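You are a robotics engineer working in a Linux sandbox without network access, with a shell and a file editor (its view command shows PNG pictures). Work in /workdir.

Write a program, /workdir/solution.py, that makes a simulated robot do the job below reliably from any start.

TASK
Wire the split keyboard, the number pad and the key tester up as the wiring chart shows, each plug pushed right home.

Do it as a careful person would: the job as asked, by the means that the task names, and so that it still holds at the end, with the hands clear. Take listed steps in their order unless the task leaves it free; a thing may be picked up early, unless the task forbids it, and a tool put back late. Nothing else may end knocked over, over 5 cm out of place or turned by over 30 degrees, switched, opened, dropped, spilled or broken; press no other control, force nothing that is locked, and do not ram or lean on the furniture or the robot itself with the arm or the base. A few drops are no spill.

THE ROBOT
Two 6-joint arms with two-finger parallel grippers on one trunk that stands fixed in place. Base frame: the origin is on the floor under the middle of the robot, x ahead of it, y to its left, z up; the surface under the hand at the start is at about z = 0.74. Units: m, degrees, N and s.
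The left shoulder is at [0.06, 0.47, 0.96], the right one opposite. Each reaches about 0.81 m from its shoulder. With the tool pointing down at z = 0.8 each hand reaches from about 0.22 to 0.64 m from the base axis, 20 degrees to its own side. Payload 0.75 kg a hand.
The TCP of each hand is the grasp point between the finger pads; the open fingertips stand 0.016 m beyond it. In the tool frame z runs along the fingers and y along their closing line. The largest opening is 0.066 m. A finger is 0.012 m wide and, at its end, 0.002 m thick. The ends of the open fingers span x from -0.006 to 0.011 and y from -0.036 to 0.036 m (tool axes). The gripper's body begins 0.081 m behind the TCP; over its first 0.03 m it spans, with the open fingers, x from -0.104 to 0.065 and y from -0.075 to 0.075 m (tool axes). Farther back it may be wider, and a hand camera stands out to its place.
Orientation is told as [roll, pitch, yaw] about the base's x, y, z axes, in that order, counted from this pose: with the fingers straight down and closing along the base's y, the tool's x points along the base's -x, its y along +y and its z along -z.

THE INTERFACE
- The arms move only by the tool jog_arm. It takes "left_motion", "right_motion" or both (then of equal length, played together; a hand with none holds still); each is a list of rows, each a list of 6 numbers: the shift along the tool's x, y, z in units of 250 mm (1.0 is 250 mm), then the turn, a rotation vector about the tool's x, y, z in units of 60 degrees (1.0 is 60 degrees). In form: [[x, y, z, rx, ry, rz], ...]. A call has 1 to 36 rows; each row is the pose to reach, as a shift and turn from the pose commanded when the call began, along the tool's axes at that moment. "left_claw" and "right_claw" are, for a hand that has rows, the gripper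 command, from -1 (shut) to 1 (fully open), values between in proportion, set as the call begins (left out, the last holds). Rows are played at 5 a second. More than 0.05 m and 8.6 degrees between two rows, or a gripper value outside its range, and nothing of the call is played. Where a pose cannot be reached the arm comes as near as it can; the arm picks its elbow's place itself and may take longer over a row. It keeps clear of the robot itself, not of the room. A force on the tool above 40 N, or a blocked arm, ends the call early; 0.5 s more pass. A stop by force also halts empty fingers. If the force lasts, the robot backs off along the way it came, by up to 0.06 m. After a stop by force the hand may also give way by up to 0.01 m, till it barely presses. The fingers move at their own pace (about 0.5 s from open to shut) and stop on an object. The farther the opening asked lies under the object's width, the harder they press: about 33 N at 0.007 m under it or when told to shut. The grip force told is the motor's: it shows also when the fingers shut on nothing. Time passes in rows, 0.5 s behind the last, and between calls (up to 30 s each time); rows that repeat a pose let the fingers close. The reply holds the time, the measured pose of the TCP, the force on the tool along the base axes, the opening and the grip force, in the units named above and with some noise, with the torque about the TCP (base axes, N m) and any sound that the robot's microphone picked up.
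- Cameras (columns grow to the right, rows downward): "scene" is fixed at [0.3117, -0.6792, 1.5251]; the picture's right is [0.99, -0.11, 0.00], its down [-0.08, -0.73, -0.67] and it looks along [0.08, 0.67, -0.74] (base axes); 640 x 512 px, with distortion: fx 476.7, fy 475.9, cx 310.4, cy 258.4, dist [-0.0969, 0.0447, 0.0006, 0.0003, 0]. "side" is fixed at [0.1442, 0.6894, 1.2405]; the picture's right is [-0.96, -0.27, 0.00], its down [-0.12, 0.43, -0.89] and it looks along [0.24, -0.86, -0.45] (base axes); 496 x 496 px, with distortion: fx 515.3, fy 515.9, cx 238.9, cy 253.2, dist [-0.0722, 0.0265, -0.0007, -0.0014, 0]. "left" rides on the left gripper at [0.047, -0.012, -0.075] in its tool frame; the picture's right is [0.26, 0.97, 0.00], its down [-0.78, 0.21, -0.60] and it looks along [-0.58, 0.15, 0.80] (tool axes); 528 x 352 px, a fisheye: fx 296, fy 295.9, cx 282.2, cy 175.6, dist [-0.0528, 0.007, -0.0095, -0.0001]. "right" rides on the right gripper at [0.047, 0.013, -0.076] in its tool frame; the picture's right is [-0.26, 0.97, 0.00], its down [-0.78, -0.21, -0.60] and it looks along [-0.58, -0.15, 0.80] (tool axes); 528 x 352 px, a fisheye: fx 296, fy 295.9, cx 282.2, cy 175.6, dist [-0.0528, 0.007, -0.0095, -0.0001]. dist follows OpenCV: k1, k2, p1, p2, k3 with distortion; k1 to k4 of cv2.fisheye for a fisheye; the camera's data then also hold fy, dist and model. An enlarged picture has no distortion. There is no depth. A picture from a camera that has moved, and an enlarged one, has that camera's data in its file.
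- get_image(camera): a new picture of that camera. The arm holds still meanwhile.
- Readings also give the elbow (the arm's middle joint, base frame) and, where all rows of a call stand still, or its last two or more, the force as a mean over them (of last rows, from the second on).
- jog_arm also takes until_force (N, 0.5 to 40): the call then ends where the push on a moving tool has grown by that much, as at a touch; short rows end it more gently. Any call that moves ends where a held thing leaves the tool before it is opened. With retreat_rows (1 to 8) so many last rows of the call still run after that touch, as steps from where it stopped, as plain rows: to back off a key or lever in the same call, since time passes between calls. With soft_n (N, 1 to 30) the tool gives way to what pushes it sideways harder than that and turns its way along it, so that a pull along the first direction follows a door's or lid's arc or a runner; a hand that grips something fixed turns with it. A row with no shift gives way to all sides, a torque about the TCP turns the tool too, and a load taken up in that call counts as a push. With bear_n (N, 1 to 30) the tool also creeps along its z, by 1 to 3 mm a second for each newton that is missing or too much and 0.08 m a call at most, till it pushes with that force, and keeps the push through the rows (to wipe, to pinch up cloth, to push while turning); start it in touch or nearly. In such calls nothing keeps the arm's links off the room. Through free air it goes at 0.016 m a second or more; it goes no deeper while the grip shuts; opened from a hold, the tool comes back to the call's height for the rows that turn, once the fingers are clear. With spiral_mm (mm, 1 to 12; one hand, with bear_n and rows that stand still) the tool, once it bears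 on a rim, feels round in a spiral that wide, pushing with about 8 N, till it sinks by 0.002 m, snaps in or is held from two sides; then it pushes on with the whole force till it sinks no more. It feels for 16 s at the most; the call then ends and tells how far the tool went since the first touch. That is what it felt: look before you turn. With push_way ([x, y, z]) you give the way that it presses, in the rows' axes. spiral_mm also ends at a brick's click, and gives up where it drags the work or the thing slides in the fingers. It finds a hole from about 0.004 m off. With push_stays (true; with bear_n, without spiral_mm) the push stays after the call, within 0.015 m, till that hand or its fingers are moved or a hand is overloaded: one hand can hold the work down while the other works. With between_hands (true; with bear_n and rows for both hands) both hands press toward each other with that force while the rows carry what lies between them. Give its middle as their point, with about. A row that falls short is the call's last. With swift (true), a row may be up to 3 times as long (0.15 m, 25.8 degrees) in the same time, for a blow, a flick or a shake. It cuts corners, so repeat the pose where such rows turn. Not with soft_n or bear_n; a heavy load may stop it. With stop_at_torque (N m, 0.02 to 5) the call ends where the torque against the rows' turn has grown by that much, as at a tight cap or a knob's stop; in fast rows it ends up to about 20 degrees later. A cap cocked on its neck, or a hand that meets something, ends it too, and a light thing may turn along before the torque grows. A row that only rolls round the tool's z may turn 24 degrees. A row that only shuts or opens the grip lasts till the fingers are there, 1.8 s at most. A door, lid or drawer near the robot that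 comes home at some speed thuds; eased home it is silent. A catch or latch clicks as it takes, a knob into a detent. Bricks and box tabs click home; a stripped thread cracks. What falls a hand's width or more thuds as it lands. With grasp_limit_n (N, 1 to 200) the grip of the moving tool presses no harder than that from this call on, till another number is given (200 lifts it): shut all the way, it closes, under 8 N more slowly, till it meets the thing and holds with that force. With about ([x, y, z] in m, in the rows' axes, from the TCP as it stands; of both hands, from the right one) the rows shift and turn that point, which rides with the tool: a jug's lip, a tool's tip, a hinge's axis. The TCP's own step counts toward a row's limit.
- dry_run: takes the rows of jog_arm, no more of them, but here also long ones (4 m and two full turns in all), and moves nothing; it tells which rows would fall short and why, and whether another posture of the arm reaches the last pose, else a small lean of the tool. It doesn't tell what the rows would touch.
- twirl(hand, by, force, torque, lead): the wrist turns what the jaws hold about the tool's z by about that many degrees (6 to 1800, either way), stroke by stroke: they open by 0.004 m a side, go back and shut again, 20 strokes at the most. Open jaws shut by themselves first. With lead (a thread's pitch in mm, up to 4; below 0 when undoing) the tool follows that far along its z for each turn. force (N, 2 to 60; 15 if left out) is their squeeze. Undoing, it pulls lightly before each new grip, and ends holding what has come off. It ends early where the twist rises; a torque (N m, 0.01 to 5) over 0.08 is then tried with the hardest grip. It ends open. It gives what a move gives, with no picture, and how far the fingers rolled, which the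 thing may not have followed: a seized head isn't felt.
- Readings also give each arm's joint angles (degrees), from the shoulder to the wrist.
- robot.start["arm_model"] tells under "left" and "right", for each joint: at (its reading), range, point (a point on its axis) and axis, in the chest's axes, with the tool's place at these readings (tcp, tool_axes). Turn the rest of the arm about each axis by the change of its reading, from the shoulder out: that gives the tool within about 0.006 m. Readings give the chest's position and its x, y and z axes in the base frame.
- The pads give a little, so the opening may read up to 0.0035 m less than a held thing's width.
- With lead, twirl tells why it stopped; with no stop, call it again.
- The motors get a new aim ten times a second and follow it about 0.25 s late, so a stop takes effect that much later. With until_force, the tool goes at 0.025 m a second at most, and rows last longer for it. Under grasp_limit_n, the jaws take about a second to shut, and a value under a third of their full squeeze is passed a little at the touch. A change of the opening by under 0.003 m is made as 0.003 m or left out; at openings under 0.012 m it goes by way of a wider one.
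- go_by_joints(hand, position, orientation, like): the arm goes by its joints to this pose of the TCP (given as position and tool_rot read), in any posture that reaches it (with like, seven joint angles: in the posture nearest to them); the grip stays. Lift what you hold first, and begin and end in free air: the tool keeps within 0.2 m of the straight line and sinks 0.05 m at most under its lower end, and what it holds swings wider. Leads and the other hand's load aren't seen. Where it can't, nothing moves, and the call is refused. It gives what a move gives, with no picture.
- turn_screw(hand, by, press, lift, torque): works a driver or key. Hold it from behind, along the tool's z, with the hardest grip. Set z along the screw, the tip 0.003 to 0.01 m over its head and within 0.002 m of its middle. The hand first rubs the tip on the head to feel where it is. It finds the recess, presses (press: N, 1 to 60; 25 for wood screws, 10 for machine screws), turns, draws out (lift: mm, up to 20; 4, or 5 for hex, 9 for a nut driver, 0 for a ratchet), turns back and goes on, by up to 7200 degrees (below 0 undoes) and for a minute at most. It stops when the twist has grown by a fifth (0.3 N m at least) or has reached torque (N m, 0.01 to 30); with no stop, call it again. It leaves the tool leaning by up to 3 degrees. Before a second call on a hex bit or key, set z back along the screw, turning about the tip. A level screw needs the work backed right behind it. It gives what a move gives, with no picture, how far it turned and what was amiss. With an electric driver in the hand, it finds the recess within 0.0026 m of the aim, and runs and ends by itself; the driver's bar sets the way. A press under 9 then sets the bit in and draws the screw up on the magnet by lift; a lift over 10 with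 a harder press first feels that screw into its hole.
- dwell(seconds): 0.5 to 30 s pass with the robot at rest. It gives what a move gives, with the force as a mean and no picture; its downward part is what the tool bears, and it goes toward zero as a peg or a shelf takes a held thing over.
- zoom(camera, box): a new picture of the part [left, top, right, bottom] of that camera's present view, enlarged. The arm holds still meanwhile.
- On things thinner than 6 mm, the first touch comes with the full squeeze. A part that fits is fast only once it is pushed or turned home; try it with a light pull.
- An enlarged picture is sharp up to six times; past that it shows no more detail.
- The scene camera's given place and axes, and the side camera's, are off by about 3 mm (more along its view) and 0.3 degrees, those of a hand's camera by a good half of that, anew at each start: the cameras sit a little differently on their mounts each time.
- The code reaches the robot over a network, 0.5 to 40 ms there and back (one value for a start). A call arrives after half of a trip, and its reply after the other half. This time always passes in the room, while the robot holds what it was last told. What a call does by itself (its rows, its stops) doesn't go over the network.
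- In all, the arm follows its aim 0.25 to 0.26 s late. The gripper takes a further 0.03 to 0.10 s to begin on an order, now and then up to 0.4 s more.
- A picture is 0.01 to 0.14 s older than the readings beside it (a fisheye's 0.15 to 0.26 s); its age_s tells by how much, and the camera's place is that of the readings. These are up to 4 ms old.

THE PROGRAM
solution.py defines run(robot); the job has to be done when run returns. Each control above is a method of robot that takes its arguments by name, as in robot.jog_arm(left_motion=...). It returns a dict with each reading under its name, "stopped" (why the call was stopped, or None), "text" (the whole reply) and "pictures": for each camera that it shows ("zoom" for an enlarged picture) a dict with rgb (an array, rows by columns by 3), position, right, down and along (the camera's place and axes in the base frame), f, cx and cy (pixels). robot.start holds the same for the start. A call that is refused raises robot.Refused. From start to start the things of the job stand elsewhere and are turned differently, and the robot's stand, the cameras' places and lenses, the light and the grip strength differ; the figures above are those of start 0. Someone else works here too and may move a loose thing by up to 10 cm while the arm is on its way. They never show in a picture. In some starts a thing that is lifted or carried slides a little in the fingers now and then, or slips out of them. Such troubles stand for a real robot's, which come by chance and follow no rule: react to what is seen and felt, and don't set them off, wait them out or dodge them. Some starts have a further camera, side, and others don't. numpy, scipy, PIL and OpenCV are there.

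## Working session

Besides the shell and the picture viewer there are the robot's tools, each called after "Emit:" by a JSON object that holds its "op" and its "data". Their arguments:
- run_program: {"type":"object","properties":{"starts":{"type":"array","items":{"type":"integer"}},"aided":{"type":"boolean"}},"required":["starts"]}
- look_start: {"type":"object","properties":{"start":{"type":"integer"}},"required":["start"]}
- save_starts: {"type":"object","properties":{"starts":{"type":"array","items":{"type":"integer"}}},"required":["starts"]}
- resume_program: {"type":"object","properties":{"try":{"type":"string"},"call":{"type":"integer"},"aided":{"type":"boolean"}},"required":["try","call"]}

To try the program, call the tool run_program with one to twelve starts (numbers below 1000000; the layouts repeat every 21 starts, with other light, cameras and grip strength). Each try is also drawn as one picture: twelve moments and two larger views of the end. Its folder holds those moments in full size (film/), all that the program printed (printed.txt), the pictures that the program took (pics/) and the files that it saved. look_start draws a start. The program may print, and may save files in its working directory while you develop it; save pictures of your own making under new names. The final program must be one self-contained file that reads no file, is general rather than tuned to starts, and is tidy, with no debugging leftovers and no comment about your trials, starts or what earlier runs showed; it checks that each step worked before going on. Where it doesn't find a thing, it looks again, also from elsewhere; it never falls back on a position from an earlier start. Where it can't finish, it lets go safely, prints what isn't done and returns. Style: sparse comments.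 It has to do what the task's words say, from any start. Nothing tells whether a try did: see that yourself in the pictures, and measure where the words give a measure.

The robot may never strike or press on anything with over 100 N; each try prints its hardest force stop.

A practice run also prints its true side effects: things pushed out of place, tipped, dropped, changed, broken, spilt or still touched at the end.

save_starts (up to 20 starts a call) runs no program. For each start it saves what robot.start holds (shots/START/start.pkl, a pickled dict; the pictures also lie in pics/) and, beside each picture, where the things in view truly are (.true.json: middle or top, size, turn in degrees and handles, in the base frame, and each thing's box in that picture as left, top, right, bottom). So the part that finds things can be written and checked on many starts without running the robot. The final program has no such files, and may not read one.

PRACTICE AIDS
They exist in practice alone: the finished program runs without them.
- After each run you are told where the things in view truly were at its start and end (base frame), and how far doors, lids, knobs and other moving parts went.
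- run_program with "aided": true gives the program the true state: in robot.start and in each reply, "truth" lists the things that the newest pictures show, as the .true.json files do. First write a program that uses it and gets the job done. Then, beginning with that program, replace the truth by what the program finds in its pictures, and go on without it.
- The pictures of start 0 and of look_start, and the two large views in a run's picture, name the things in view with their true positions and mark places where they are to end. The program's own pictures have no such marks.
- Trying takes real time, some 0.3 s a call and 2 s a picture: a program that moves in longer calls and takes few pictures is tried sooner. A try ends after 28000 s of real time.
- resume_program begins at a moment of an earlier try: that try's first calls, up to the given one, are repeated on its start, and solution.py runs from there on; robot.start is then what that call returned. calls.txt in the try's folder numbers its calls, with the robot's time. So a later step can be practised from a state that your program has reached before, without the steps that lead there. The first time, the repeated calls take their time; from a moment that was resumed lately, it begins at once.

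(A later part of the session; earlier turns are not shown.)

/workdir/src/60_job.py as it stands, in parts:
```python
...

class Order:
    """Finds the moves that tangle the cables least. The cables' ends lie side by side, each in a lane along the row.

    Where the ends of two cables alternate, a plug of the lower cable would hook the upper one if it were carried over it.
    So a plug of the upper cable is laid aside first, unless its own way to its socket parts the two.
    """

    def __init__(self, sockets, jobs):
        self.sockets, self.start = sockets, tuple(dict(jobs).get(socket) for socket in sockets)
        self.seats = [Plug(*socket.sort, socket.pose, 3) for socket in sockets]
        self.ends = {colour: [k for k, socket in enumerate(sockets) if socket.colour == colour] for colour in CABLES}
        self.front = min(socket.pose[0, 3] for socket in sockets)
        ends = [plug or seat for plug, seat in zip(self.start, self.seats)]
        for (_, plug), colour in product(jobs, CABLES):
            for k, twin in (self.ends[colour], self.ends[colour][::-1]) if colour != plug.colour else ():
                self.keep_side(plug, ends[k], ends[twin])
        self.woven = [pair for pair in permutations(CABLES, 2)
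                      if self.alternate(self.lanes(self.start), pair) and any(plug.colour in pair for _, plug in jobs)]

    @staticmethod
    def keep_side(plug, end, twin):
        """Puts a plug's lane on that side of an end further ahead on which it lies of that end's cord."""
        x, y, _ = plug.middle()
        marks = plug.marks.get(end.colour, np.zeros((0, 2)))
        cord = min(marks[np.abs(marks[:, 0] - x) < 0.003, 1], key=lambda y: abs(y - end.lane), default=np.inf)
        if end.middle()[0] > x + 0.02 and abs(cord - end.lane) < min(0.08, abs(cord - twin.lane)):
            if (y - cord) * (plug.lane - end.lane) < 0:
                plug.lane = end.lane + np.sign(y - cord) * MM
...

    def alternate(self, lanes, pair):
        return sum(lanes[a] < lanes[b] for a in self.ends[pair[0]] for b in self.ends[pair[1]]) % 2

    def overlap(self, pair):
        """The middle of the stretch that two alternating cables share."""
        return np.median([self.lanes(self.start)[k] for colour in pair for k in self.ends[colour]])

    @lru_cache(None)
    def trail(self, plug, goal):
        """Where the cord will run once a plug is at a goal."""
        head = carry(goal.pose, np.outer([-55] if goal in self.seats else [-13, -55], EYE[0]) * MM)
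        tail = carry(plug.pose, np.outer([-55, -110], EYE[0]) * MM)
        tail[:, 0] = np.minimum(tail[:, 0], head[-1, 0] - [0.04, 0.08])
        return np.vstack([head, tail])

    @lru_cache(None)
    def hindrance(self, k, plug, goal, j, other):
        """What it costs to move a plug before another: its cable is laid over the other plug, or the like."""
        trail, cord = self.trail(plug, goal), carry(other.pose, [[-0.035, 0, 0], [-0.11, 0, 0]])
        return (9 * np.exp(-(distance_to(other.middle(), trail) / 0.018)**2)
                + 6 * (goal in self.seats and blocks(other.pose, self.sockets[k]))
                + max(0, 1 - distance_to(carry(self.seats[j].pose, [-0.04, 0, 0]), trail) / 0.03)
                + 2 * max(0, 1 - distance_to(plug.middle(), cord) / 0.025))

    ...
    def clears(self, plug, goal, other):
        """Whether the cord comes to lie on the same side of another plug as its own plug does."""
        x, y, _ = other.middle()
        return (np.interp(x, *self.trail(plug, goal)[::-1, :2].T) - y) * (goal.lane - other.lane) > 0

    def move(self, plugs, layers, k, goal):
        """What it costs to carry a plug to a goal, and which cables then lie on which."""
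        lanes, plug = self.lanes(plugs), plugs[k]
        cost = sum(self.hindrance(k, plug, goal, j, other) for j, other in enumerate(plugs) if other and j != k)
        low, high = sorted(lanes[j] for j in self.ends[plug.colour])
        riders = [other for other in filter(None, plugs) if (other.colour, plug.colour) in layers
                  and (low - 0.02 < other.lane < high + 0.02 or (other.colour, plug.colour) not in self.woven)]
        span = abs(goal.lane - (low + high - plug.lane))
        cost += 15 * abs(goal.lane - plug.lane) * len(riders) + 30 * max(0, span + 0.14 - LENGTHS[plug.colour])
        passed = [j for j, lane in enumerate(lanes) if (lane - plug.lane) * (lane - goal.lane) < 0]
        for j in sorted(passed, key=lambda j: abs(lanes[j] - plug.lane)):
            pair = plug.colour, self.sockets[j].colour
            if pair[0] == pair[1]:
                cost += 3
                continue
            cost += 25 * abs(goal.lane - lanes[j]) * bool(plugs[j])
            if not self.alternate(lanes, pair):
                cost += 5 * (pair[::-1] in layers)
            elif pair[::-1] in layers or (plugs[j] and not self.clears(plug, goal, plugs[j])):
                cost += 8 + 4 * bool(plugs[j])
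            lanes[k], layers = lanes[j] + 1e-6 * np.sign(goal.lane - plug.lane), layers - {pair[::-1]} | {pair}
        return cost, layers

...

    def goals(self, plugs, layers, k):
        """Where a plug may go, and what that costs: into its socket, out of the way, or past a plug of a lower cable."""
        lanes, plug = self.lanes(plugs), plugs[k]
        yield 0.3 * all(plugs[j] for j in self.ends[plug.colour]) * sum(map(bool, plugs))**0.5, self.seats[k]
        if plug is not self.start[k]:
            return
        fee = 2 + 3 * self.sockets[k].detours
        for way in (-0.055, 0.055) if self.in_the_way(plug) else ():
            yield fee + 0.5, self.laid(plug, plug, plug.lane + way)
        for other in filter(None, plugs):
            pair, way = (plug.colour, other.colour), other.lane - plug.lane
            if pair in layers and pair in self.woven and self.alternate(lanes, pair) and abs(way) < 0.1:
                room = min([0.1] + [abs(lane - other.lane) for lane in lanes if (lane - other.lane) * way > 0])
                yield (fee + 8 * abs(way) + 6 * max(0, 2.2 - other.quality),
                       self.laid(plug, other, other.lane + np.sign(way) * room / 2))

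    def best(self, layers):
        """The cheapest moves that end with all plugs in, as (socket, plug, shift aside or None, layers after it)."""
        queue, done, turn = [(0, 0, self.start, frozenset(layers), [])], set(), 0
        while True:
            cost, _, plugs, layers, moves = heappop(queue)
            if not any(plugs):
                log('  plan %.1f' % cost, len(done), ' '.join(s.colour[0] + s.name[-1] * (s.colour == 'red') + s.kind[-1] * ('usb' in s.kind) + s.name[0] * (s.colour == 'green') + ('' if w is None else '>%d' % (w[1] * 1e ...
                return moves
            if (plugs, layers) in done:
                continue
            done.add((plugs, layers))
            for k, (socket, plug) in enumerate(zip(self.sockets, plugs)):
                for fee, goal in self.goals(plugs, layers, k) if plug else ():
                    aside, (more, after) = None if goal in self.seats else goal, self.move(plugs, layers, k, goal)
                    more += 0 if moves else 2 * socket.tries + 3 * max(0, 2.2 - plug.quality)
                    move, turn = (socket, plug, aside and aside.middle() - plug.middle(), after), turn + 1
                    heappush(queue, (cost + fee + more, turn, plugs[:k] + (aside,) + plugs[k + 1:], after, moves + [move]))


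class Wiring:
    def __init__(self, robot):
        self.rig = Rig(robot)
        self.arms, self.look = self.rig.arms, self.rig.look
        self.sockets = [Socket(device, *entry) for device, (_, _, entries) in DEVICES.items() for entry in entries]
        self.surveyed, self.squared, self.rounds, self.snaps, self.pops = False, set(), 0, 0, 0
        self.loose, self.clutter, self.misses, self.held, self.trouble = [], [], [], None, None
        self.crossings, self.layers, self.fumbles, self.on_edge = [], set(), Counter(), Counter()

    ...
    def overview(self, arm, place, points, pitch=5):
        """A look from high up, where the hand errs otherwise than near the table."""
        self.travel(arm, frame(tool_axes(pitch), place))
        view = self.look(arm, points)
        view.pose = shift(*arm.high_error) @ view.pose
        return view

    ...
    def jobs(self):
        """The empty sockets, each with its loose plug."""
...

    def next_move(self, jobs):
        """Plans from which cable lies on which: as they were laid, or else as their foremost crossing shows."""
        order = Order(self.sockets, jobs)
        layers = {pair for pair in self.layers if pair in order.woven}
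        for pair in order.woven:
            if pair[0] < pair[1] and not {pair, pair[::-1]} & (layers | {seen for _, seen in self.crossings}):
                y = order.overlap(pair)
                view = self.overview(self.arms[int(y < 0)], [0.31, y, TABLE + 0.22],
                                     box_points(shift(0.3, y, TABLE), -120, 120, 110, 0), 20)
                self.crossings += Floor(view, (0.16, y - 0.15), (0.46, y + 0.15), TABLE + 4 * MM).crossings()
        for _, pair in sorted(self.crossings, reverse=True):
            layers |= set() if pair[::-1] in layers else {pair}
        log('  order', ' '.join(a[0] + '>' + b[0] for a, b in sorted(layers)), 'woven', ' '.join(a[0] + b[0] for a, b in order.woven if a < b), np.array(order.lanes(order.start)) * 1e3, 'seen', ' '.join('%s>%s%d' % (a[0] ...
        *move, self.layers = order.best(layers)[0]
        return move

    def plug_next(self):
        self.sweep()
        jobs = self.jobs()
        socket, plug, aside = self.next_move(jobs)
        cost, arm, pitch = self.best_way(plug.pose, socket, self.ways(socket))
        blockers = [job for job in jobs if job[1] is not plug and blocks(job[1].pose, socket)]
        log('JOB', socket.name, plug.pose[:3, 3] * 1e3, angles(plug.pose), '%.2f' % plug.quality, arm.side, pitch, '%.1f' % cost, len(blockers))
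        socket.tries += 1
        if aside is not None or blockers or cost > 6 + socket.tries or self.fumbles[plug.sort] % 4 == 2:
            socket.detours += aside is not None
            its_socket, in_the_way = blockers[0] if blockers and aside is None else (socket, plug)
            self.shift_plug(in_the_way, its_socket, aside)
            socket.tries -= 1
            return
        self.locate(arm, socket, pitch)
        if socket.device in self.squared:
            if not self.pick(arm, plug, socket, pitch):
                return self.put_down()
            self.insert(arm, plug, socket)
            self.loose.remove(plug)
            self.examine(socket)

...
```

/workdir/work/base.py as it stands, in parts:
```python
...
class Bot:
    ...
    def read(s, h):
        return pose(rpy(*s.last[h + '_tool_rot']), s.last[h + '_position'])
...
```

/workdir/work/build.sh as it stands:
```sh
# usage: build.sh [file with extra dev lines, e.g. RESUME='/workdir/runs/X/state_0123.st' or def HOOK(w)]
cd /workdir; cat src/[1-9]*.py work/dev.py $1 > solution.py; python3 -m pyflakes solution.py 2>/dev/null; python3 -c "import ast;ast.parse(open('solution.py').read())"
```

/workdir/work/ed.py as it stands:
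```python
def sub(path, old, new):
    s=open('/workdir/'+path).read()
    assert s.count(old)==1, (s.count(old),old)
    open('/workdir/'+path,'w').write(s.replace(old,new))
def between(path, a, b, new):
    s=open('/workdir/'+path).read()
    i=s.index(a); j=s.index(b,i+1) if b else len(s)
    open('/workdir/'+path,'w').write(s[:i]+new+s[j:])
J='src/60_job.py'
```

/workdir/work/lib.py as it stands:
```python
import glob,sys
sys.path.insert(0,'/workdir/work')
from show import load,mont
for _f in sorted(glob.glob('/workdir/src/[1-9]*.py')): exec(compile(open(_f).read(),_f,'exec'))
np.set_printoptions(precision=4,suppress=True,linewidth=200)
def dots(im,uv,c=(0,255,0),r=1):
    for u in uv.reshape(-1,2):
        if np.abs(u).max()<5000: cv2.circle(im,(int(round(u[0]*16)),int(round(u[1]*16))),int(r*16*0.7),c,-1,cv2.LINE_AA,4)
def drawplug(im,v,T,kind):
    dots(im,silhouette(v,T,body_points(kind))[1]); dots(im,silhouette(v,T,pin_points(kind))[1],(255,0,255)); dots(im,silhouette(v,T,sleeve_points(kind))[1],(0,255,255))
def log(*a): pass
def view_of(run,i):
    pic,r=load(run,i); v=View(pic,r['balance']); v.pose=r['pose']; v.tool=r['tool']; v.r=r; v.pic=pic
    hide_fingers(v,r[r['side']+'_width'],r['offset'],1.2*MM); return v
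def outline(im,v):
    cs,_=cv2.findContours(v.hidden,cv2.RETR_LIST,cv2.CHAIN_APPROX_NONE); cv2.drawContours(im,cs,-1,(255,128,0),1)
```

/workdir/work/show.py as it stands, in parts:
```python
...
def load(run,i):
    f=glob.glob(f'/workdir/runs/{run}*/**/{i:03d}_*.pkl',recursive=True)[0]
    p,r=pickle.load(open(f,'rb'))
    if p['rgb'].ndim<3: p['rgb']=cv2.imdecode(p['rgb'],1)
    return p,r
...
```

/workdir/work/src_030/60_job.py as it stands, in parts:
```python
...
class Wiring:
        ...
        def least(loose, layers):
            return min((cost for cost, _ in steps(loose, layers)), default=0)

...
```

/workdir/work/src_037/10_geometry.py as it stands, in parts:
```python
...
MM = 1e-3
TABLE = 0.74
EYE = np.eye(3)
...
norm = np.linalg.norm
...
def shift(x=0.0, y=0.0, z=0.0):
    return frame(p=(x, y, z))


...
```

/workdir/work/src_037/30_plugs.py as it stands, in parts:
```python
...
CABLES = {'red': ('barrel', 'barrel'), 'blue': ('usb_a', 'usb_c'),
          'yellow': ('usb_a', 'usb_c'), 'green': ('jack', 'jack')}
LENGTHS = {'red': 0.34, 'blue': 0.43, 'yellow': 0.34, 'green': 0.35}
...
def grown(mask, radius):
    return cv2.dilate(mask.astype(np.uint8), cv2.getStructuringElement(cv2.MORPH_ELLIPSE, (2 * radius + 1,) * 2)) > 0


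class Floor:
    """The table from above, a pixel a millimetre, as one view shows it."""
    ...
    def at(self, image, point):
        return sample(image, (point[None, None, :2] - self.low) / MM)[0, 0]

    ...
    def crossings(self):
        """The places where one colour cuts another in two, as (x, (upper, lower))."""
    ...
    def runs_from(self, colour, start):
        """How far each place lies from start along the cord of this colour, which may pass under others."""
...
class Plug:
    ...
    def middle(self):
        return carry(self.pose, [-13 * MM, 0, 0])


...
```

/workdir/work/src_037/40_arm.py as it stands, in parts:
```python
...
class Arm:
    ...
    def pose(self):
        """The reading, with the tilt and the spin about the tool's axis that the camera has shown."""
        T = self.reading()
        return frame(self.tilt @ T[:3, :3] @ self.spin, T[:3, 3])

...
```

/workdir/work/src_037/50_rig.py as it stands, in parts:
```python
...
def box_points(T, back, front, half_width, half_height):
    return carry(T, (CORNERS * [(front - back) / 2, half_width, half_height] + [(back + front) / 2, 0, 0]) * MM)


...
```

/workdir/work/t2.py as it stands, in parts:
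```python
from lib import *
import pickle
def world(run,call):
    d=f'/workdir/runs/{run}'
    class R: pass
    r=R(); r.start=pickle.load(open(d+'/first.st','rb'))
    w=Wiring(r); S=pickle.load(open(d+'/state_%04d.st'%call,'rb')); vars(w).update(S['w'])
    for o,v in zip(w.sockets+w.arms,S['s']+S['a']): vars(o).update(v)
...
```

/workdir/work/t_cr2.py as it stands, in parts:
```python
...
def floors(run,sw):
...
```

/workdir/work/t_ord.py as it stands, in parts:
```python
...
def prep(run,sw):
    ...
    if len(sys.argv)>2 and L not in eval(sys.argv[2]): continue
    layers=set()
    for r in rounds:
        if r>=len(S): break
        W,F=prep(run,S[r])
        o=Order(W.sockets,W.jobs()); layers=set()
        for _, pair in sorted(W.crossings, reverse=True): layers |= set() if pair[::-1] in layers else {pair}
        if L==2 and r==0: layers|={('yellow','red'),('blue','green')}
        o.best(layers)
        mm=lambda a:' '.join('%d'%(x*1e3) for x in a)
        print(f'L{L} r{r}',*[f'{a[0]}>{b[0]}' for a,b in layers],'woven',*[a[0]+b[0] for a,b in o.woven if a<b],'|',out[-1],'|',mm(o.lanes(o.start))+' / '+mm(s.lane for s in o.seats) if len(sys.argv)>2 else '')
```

```bash
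cd /workdir/work; python3 sum.py 026_start109 | cut -c1-200; grep -E "^pic (21|22|23|37|38|39|90|91|92) " ../runs/038_start46/log.txt | tr '\n' ';'; python3 - <<'EOF'
import glob,json
from PIL import Image, ImageDraw
fs=sorted(glob.glob('/workdir/runs/038_start46/pics/*_zoom.png'),key=lambda f:int(f.split('/')[-1].split('_')[0]))
out=[]
for f in fs:
    n=int(f.split('/')[-1].split('_')[0]); p=json.load(open(f[:-3]+'json'))['position']
    if p[2]>1.04 and -0.05<p[1]<0.06 and n<470: out.append((n,f))
print([n for n,_ in out])
W=420; out=out[:6]
im=Image.new('RGB',(3*W,2*W))
for i,(n,f) in enumerate(out):
    x=Image.open(f).convert('RGB').rotate(180).crop((60,100,428,468)).resize((W,W)); ImageDraw.Draw(x).text((4,4),str(n),fill=(255,0,255)); im.paste(x,((i%3)*W,(i//3)*W))
im.save('v.jpg',quality=88)
EOF
```

```text
== 026_start109
26 key tester POWER (477,151|33) 2.36 left -16 0.0 land-6/5 g9.9 e2 P18 c0.3
40 power pack OUT (429,319|39) 2.62 left -16 0.0 g9.9 e3 P21 c0.3
55 key tester USB 2 (484,173|4) 2.67 left -16 0.0 g14.9 e3 P18 c0.0
71 key tester USB 1 (458,35|-26) 2.56 left -16 0.0 g14.9 e3 P18 c-0.0
87 number pad USB (502,111|-67) 2.44 left -20 inf DRAG(y) g2.2
96 main half USB (392,-136|-72) 2.51 right -16 0.0 g11.8 e3 P18 c-0.2
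112 main half LINK (455,-240|-12) 2.60 right -16 0.0 g9.0 e2 P21 c0.2
124 second half LINK (446,-345|-52) 2.27 right -16 0.0 g9.0 e2 P21 c0.1
135 number pad USB (506,137|-40) 2.06 left -20 inf DRAG(y) g1.5 <pop@138> c0.3 c0.3 c0.1 c-0.2 c0.1 c0.1
148 number pad USB (406,213|84) 2.31 left -24 0.0 land-6/57 down[0.4, -3.2, -0.1] g11.8 e4 P18 c-0.1
164 key tester USB 2 (534,-8|-25) 2.28 left -28 0.4 roll-1/12 down[-1.0, -1.5, 5.8] g14.9 e6 P18 c0.1 c0.3 c0.9 c0.8 c-0.1 c0.1 c-0.1 c-0.1 c0.2 c0.1
pic 21 call 132 t 159;pic 22 call 136 t 164;pic 23 call 138 t 167;pic 37 call 183 t 221;pic 38 call 186 t 225;pic 39 call 188 t 228;pic 90 call 357 t 435;pic 91 call 360 t 439;pic 92 call 362 t 441;[165, 218, 246, 301, 354, 404, 455]
```

View /workdir/work/v.jpg

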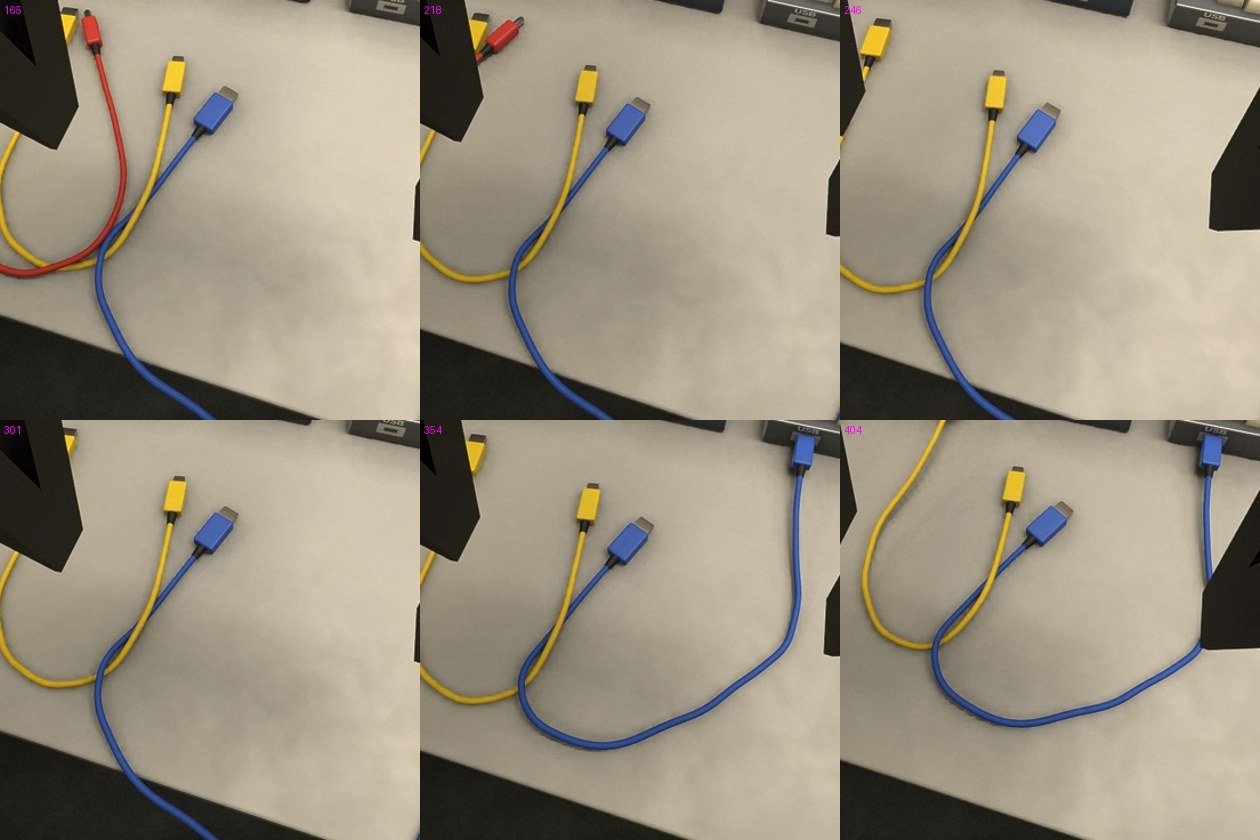

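```bash
cd /workdir/work; cat t_sweeps.py | head -50; cat > e.py <<'EOF'
from ed import *
between('src/30_plugs.py',"    def crossings(self):","    def runs_from(",'''    def crossings(self):
        """The places where one colour cuts another in two, as (x, upper, lower)."""
        for upper, lower in permutations(CABLES, 2):
            over, own = self.masks[upper], self.masks[lower]
            covered = grown(self.coloured & ~over & ~own | self.black | ~self.seen, 1)
            number, contacts = cv2.connectedComponents(np.uint8(grown(grown(over, 2) & grown(own, 2), 7)))
            for near in (contacts == k for k in range(1, number)):
                labels = cv2.connectedComponents(np.uint8((own | covered) & near))[1][own & near]
                pieces = [self.points[own & near][labels == k] for k in np.flatnonzero(np.bincount(labels) >= 8)]
                for a, b in combinations(pieces, 2):
                    distances = norm(a[:, None] - b, axis=-1)
                    i, j = np.unravel_index(distances.argmin(), distances.shape)
                    if distances[i, j] < 0.03 and self.at(grown(over, 1).astype(np.float32), (a[i] + b[j]) / 2) > 0.5:
                        yield (a[i, 0] + b[j, 0]) / 2, upper, lower

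''')
EOF
python3 e.py; grep -n "import" ../src/10_geometry.py
```

```text
# cache the recorded sweeps: sw_RUN.pk = [dict(round, sockets, views idx, floors, loose, job)]
from t2 import *
import re,os
def sweeps(run):
    d=f'/workdir/runs/{run}'
    lines=open(d+'/log.txt').read().split('\n')
    calls=sorted(int(f[-7:-3]) for f in glob.glob(d+'/state_*.st'))
    out=[];pics=[];call=0
    for k,l in enumerate(lines):
        w=l.split()
        if not w: continue
        if w[0]=='ROUND': call=int(w[3]); pics=[]
        if w[0]=='pic': pics.append(int(w[1]))
        if w[0]=='order':
            W=world(run,call)
            if call==0:
                W=world(run,calls[1])
                for s in W.sockets: s.state=EMPTY
                for a in W.arms: a.high_error[:]=0
            views=[view_of(run,i) for i in pics]
            keep=[(i,v) for i,v in zip(pics,views) if v.tool[2,3]>0.915]
            wanted=[s.sort for s in W.having(EMPTY)]; front=max(s.pose[0,3] for s in W.sockets)
            seen=[];floors=[]
            for i,v in keep:
                arm=W.arms[v.r['side']=='right']
                v.pose=shift(*arm.high_error)@v.pose
                y=0.09*round(v.tool[1,3]/0.09)
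                floor,plugs=W.plugs_in(v,(0.21,y-0.14),(front+0.008,y+0.14),wanted,spread([6,6,4],[3,3,12]))
                for p in plugs: p.pic=i
                seen+=plugs; floors.append((i,v.pose,y))
            loose=[]
            for plug in sorted(seen,key=lambda p:-p.quality):
                same=[o for o in loose if o.colour==plug.colour]
                if sum(o.kind==plug.kind for o in same)<wanted.count(plug.sort) and all(norm(o.middle()-plug.middle())>0.018 for o in same): loose.append(plug)
            out.append(dict(call=call,state=call or calls[1],first=call==0,floors=floors,front=front,loose=[(p.colour,p.kind,p.pose,p.quality,p.pic) for p in loose],job=lines[k+1],order=l))
    return out
if __name__=='__main__':
    for pat in sys.argv[1:]:
        for d in sorted(glob.glob(f'/workdir/runs/{pat}*')):
            run=d.split('/')[-1]
            if not os.path.exists(f'sw_{run}.pk'): pickle.dump(sweeps(run),open(f'sw_{run}.pk','wb'))
1:import re
2:from collections import Counter
3:from functools import cached_property, lru_cache
4:from heapq import heappop, heappush
5:from itertools import combinations, groupby, permutations, product
7:import cv2
8:import numpy as np
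9:from scipy.ndimage import gaussian_filter1d
10:from scipy.spatial.transform import Rotation
```

```bash
cd /workdir/work; cat > t_cr3.py <<'EOF'
from t_cr2 import *
for fn in sorted(glob.glob('sw_*.pk'),key=lambda f:int(f[:-3].split('start')[1])%21):
    run=fn[3:-3]; S=pickle.load(open(fn,'rb')); L=int(run.split("start")[1])%21
    if len(sys.argv)>1 and L not in eval(sys.argv[1]): continue
    out=[]
    for r,sw in enumerate(S[:8]):
        C=sorted([c for f in floors(run,sw) for c in f.crossings()],key=lambda c:(sorted(c[1:]),-c[0]))
        s=[]
        for x,a,b in C:
            if not(s and s[-1][0]==a[0]+b[0] and abs(s[-1][1]-x)<0.015): s.append((a[0]+b[0],x))
        out.append(' '.join('%s%d'%(p,x*100) for p,x in s))
    print(f'L{L}',' | '.join(out))
EOF
python3 t_sweeps.py 038_start46 2>&1 | tail -3; python3 t_cr3.py
```

```text
L0 yr27 | yr38 yr33 | yr40 yr36 |  |  |  |  | 
L1 ry29 | ry29 | ry28 | ry35 | ry38 |  |  | 
L2  | bg25 yr29 | bg25 yr39 yr35 | yr40 | bg30 yr40 | bg33 yr40 |  | bg34
L3 yr32 | yr38 | yr39 |  |  | ry44 yr42 | by45 by40 | by45 by40 ry43 yr41
L4 yb35 by32 ry31 | yb36 by32 ry42 | yb36 by32 | yb36 by33 | yb37 by33 | yb40 by35 |  | by47 yb45 by42
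L4 yb35 by32 ry30 | yb36 by32 | yb36 by32 | yb39 by35 |  | by46 yb43 by39 | by46 yb43 by40 | by46 yb43 by40
L5 gb32 | gb32 | gb32 | gb32 |  |  |  | 
L6  |  | yb45 yb38 | yb44 yb37 | yb46 yb39 | yb46 yb38 | yb45 yb38 | yb46 yb39
L7 br28 by27 yr26 | br29 by28 | br35 br30 by34 yr34 | br35 by34 yr34 | br35 yr37 |  |  | 
L7 br28 by26 yr25 | br29 by28 | br35 br30 by34 yr34 | by34 | by34 | by33 | by33 | by33
L8  |  |  | by36 by32 | by35 | yb38 by36 |  | 
L9  |  |  |  | by36 by32 |  |  | 
L10 ry30 | ry35 |  |  |  |  |  | 
L11 yb28 | yb28 | yb29 | yb30 | yb33 | yb34 |  | 
L12 ry28 | ry33 |  |  |  |  |  | 
L13 gb39 bg30 yr30 | gb39 bg30 yr34 | gb39 bg30 yr40 | gb39 bg30 yr39 | gb39 bg30 | gb41 bg39 by44 by41 | bg38 by40 by39 | bg40 by41 by39
L14 by33 | by36 | by39 | by41 | by39 |  |  | 
L15 bg31 | bg31 | bg31 |  | bg39 |  |  | bg46 by41
L16 bg29 yr30 | bg29 yr32 | bg28 yr35 | bg28 yr37 | bg29 | bg28 |  | 
L17 ry27 | ry31 |  |  |  |  |  | 
L18 ry27 | ry31 |  | ry34 | ry34 | ry34 | ry34 | ry34
L19 yr33 yr31 | yr33 yr31 | yr33 | yr33 | yb32 yr35 | yb32 yr36 | yb34 yr39 | yr38
L20 gb35 ry32 | gb35 ry35 | gb36 gb34 ry34 | gb36 gb34 | gb35 | gb36 gb33 by37 | gb42 gb39 by47 gy44 gy42 | gb41 by46 by42
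```

```bash
cd /workdir/work; cat > e.py <<'EOF'
from ed import *
between(J,"class Order:","    @staticmethod",'''class Order:
    """Finds the moves that tangle the cables least. The cables' ends lie side by side, each in a lane along the row.

    The twist of two cables names the upper one at each crossing, the foremost first. A plug that is carried over an end of
    the other cable undoes that crossing if its own cord is on top there; else it adds one, and hooks the other cord.
    """

    def __init__(self, sockets, jobs):
        self.sockets, self.start = sockets, tuple(dict(jobs).get(socket) for socket in sockets)
        self.seats = [Plug(*socket.sort, socket.pose, 3) for socket in sockets]
        self.ends = {colour: [k for k, socket in enumerate(sockets) if socket.colour == colour] for colour in CABLES}
        self.front = min(socket.pose[0, 3] for socket in sockets)
        ends = [plug or seat for plug, seat in zip(self.start, self.seats)]
        for (_, plug), colour in product(jobs, CABLES):
            for k, twin in (self.ends[colour], self.ends[colour][::-1]) if colour != plug.colour else ():
                self.keep_side(plug, ends[k], ends[twin])

''')
between(J,"    def alternate(self","    @lru_cache(None)\n    def trail",'''    def rank(self, lanes, pair):
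        """Odd where the ends of two cables alternate, 2 where one's lie between the other's, 0 where they lie apart."""
        first, second = pair
        return sum(lanes[a] < lanes[b] for a in self.ends[first] for b in self.ends[second]) % 4

''')
between(J,"    def move(self","    @lru_cache(None)\n    def laid",'''    def move(self, plugs, twists, k, goal):
        """What it costs to carry a plug to a goal, and how the cables are twisted then."""
        lanes, plug, twists = self.lanes(plugs), plugs[k], dict(twists)
        cost = sum(self.hindrance(k, plug, goal, j, other) for j, other in enumerate(plugs) if other and j != k)
        riders = {other.colour for other in filter(None, plugs)
                  if twists.get(frozenset([plug.colour, other.colour]), ())[:1] == (other.colour,)}
        span = max(abs(goal.lane - lanes[j]) for j in self.ends[plug.colour] if j != k)
        cost += 15 * abs(goal.lane - plug.lane) * len(riders) + 30 * max(0, span + 0.14 - LENGTHS[plug.colour])
        passed = [j for j, lane in enumerate(lanes) if (lane - plug.lane) * (lane - goal.lane) < 0]
        for j in sorted(passed, key=lambda j: abs(lanes[j] - plug.lane)):
            pair, lanes[k] = frozenset([plug.colour, self.sockets[j].colour]), lanes[j] + 1e-6 * (goal.lane - plug.lane)
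            if len(pair) == 1:
                cost += 3
                continue
            twist, loose = twists[pair], plugs[j] is not None
            on_top = twist[:1] in ((plug.colour,), (None,))
            if twist and not (on_top and (not loose or self.clears(plug, goal, plugs[j]))):
                cost += 5 if twist[:1] == twist[1:2] else 8 + 4 * loose
            cost += 15 * abs(goal.lane - lanes[j]) * loose
            undone = on_top and (len(twist) > 1 or not self.rank(lanes, pair))
            twists[pair] = twist[1:] if undone else (plug.colour,) + twist
        return cost, twists

''')
sub(J,"def goals(self, plugs, layers, k):","def goals(self, plugs, twists, k):")
sub(J,"""            pair, way = (plug.colour, other.colour), other.lane - plug.lane
            if pair in layers and pair in self.woven and self.alternate(lanes, pair) and abs(way) < 0.1:
""","""            twist, way = twists.get(frozenset([plug.colour, other.colour]), ()), other.lane - plug.lane
            if twist[:1] == (plug.colour,) != twist[1:2] and abs(way) < 0.1:
""")
between(J,"    def best(self","class Wiring",'''    def best(self, twists):
        """The cheapest moves that end with all plugs in, as (socket, plug, shift aside or None, twists after it)."""
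        queue, done, turn = [(0, 0, self.start, twists, [])], set(), 0
        while True:
            cost, _, plugs, twists, moves = heappop(queue)
            if not any(plugs):
                log('  plan %.1f' % cost, len(done), ' '.join(s.colour[0] + s.name[-1] * (s.colour == 'red') + s.kind[-1] * ('usb' in s.kind) + s.name[0] * (s.colour == 'green') + ('' if w is None else '>%d' % (w[1] * 1e3)) for s, _, w, _ in moves))
                return moves
            if (plugs, *twists.values()) in done:
                continue
            done.add((plugs, *twists.values()))
            for k, (socket, plug) in enumerate(zip(self.sockets, plugs)):
                for fee, goal in self.goals(plugs, twists, k) if plug else ():
                    aside, (more, after) = None if goal in self.seats else goal, self.move(plugs, twists, k, goal)
                    more += 0 if moves else 2 * socket.tries + 3 * max(0, 2.2 - plug.quality)
                    move, turn = (socket, plug, aside and aside.middle() - plug.middle(), after), turn + 1
                    heappush(queue, (cost + fee + more, turn, plugs[:k] + (aside,) + plugs[k + 1:], after, moves + [move]))


''')
sub(J,"self.crossings, self.layers, self.fumbles, self.on_edge = [], set(), Counter(), Counter()","self.crossings, self.fumbles, self.on_edge = [], Counter(), Counter()\n        self.twists = {frozenset(pair): () for pair in combinations(CABLES, 2)}")
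between(J,"    def next_move(self","    def plug_next",'''    def uppers(self, pair):
        """The upper one of two cables at each crossing seen, the foremost first."""
        return tuple(upper for _, upper, lower in sorted(self.crossings, reverse=True) if {upper, lower} == pair)

    def twist_of(self, order, pair):
        """How two cables are twisted: as their crossings show, or else as they were laid."""
        lanes, laid = order.lanes(order.start), self.twists[pair]
        if order.rank(lanes, pair) % 2 == 0:
            seen = self.uppers(pair)
            return laid if len(laid) == len(set(laid)) == 2 else seen[:1] + seen[-1:]
        ends = [k for colour in pair for k in order.ends[colour]]
        if not self.uppers(pair) and len(laid) % 2 == 0 and any(order.start[k] for k in ends):
            y = np.median([lanes[k] for k in ends])
            view = self.overview(self.arms[int(y < 0)], [0.31, y, TABLE + 0.22],
                                 box_points(shift(0.3, y, TABLE), -120, 120, 110, 0), 20)
            self.crossings += Floor(view, (0.16, y - 0.15), (0.46, y + 0.15), TABLE + 4 * MM).crossings()
        return self.uppers(pair)[:1] or (laid if len(laid) % 2 else (None,))

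    def next_move(self, jobs):
        order = Order(self.sockets, jobs)
        twists = {pair: self.twist_of(order, pair) for pair in self.twists}
        log('  order', ' '.join(''.join(sorted(c[0] for c in p)) + ':' + ''.join(str(c)[0] for c in t) for p, t in twists.items() if t), np.array(order.lanes(order.start)) * 1e3, 'seen', ' '.join('%s>%s%d' % (a[0], b[0], x * 1e3) for x, a, b in self.crossings))
        *move, self.twists = order.best(twists)[0]
        return move

''')
s=open('t_ord.py').read()
s=s[:s.index("    layers=set()\n    for r in rounds")]+'''    for r in rounds:
        if r>=len(S): break
        W,F=prep(run,S[r])
        W.twists={frozenset(p):() for p in combinations(CABLES,2)}
        if L==2 and r==0: W.crossings+=[(.2,'yellow','red'),(.2,'blue','green')]
        def no(*a): raise KeyError
        W.overview=no
        t=time.time()
        try: W.next_move(W.jobs())
        except KeyError: print(f'L{L} r{r} needs look'); continue
        print(f'L{L} r{r}',out[-2][8:out[-2].index('[')],'|',out[-1].strip(),'%.1fs'%(time.time()-t))
'''
open('t_ord.py','w').write(s)
EOF
python3 e.py; python3 t_ord.py "[0]" "range(21)" 2>&1 | cut -c1-130
```

```text
L0 r0 ry:y  | plan 14.0 809 ya>55 yc>-81 rT rR ya yc bc ba gm gs 0.3s
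L1 r0 ry:r  | plan 13.7 1222 gm gs bc rR>66 ba yc ya rR rT 0.5s
L2 r0 ry:y bg:b  | plan 6.4 122 yc ya>-89 rT rR ya gm bc ba gs 0.0s
L3 r0 ry:y  | plan 8.5 347 ba>-55 yc ya>-98 rT rR ya bc ba gm gs 0.2s
L4 r0 ry:r by:yb  | plan 8.7 338 rT rR>73 rR ya yc>-84 bc ba yc gm gs 0.2s
L4 r0 ry:r by:yb  | plan 8.7 338 rT rR>73 rR ya yc>-84 bc ba yc gm gs 0.2s
L5 r0 bg:g  | plan 7.9 289 gm>-74 rR rT yc ya bc ba gm gs 0.1s
L6 r0   | plan 2.7 94 yc ya rR rT bc ba gm gs 0.0s
L7 r0 br:b ry:y by:b  | plan 12.1 995 ba>-94 yc ya>-88 rT rR ya ba bc gm gs 0.5s
L7 r0 br:b ry:y by:b  | plan 11.7 772 ba>-101 yc ya>-88 rT rR ya ba bc gm gs 0.4s
L8 r0   | plan 3.3 94 yc ya rR rT bc ba gm gs 0.0s
L9 r0   | plan 4.5 143 yc ya rT rR bc ba gm gs 0.1s
L10 r0 ry:r  | plan 5.4 61 rT rR yc ya bc ba gm gs 0.1s
L11 r0 by:y  | plan 6.3 221 rT rR ya>54 ba yc ya bc gm gs 0.1s
L12 r0 ry:r  | plan 3.6 37 rT ya rR yc bc ba gm gs 0.0s
L13 r0 ry:y bg:gb  | plan 7.1 180 ya>-55 rT rR ya yc bc gm gs ba 0.1s
L14 r0 by:b  | plan 5.8 177 bc ya ba yc rR rT gs gm 0.1s
L15 r0 bg:b  | plan 4.3 96 yc ya rR rT gm gs bc ba 0.1s
L16 r0 ry:y bg:b  | plan 7.4 346 yc ya>-108 rT rR ya gm bc ba gs 0.3s
L17 r0 ry:r  | plan 3.6 43 rT ya rR yc bc ba gm gs 0.0s
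L18 r0 ry:r  | plan 3.0 35 rT ya rR yc bc ba gm gs 0.0s
L19 r0 ry:y  | plan 6.9 342 gs gm bc yc rR ba ya rT 0.1s
L20 r0 ry:r bg:gg  | plan 14.6 561 rT ya rR yc bc>-54 gs gm bc ba 0.2s
```

```bash
cd /workdir/work; cat > e.py <<'EOF'
from ed import *
sub(J,"cost += 5 if twist[:1] == twist[1:2] else 8 + 4 * loose","cost += 1 if twist[:1] == twist[1:2] else 4 + 4 * loose")
sub(J,"""                    more += 0 if moves else""","""                    more += 5 * sum(len(set(twist)) > 1 for twist in after.values()) * (sum(map(bool, plugs)) == 1 and not aside)
                    more += 0 if moves else""")
sub(J,"np.outer([-55] if goal in self.seats else [-13, -55], EYE[0])","np.outer([-40, -80] if goal in self.seats else [-13, -55], EYE[0])")
EOF
python3 e.py; python3 t_ord.py "[0]" "range(21)" 2>&1 | cut -c1-130
```

```text
L0 r0 ry:y  | plan 13.8 378 yc rT ya rR bc ba gm gs 0.2s
L1 r0 ry:r  | plan 13.9 1149 bc rR>66 ba gm gs yc ya rR rT 0.5s
L2 r0 ry:y bg:b  | plan 6.5 156 yc ya>-89 rT rR ya gm bc ba gs 0.1s
L3 r0 ry:y  | plan 8.5 335 ba>-55 yc ya>-98 rT rR ya bc ba gm gs 0.2s
L4 r0 ry:r by:yb  | plan 8.7 381 rT rR>73 rR ya yc>-84 bc ba yc gm gs 0.2s
L4 r0 ry:r by:yb  | plan 8.7 265 rT rR>73 rR ya yc>-84 bc ba yc gm gs 0.1s
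L5 r0 bg:g  | plan 7.8 415 rR rT yc ya gm>-74 bc ba gm gs 0.1s
L6 r0   | plan 2.8 89 yc ya rR rT bc ba gm gs 0.0s
L7 r0 br:b ry:y by:b  | plan 12.2 554 ba>-94 yc ya>-88 rT rR ya ba bc gm gs 0.3s
L7 r0 br:b ry:y by:b  | plan 11.7 448 ba>-101 yc ya>-88 rT rR ya ba bc gm gs 0.3s
L8 r0   | plan 3.3 82 yc ya rR rT bc ba gm gs 0.0s
L9 r0   | plan 4.7 83 rT rR bc ya ba yc gm gs 0.0s
L10 r0 ry:r  | plan 5.7 82 rT rR yc ya bc ba gm gs 0.1s
L11 r0 by:y  | plan 6.7 310 rT rR ya>54 ba yc ya bc gm gs 0.1s
L12 r0 ry:r  | plan 3.3 31 rT rR yc ya bc ba gm gs 0.0s
L13 r0 ry:y bg:gb  | plan 8.3 320 ya>-55 rT rR ya yc gm bc ba gs 0.1s
L14 r0 by:b  | plan 6.4 243 yc ba>-54 ya rR rT ba bc gs gm 0.1s
L15 r0 bg:b  | plan 6.3 234 gs gm bc ba>-55 yc ya ba rR rT 0.1s
L16 r0 ry:y bg:b  | plan 7.4 319 yc ya>-108 rT rR ya gm bc ba gs 0.1s
L17 r0 ry:r  | plan 3.7 38 rT ya rR yc bc ba gm gs 0.0s
L18 r0 ry:r  | plan 3.1 37 rT ya rR yc bc ba gm gs 0.0s
L19 r0 ry:y  | plan 6.9 256 gs gm bc yc rR ba ya rT 0.1s
L20 r0 ry:r bg:gg  | plan 11.8 298 rT ya rR bc>-54 yc gs gm bc ba 0.1s
```

```bash
cd /workdir/work; sh build.sh; cp -r ../src src_039
```

```text
(no output)
```

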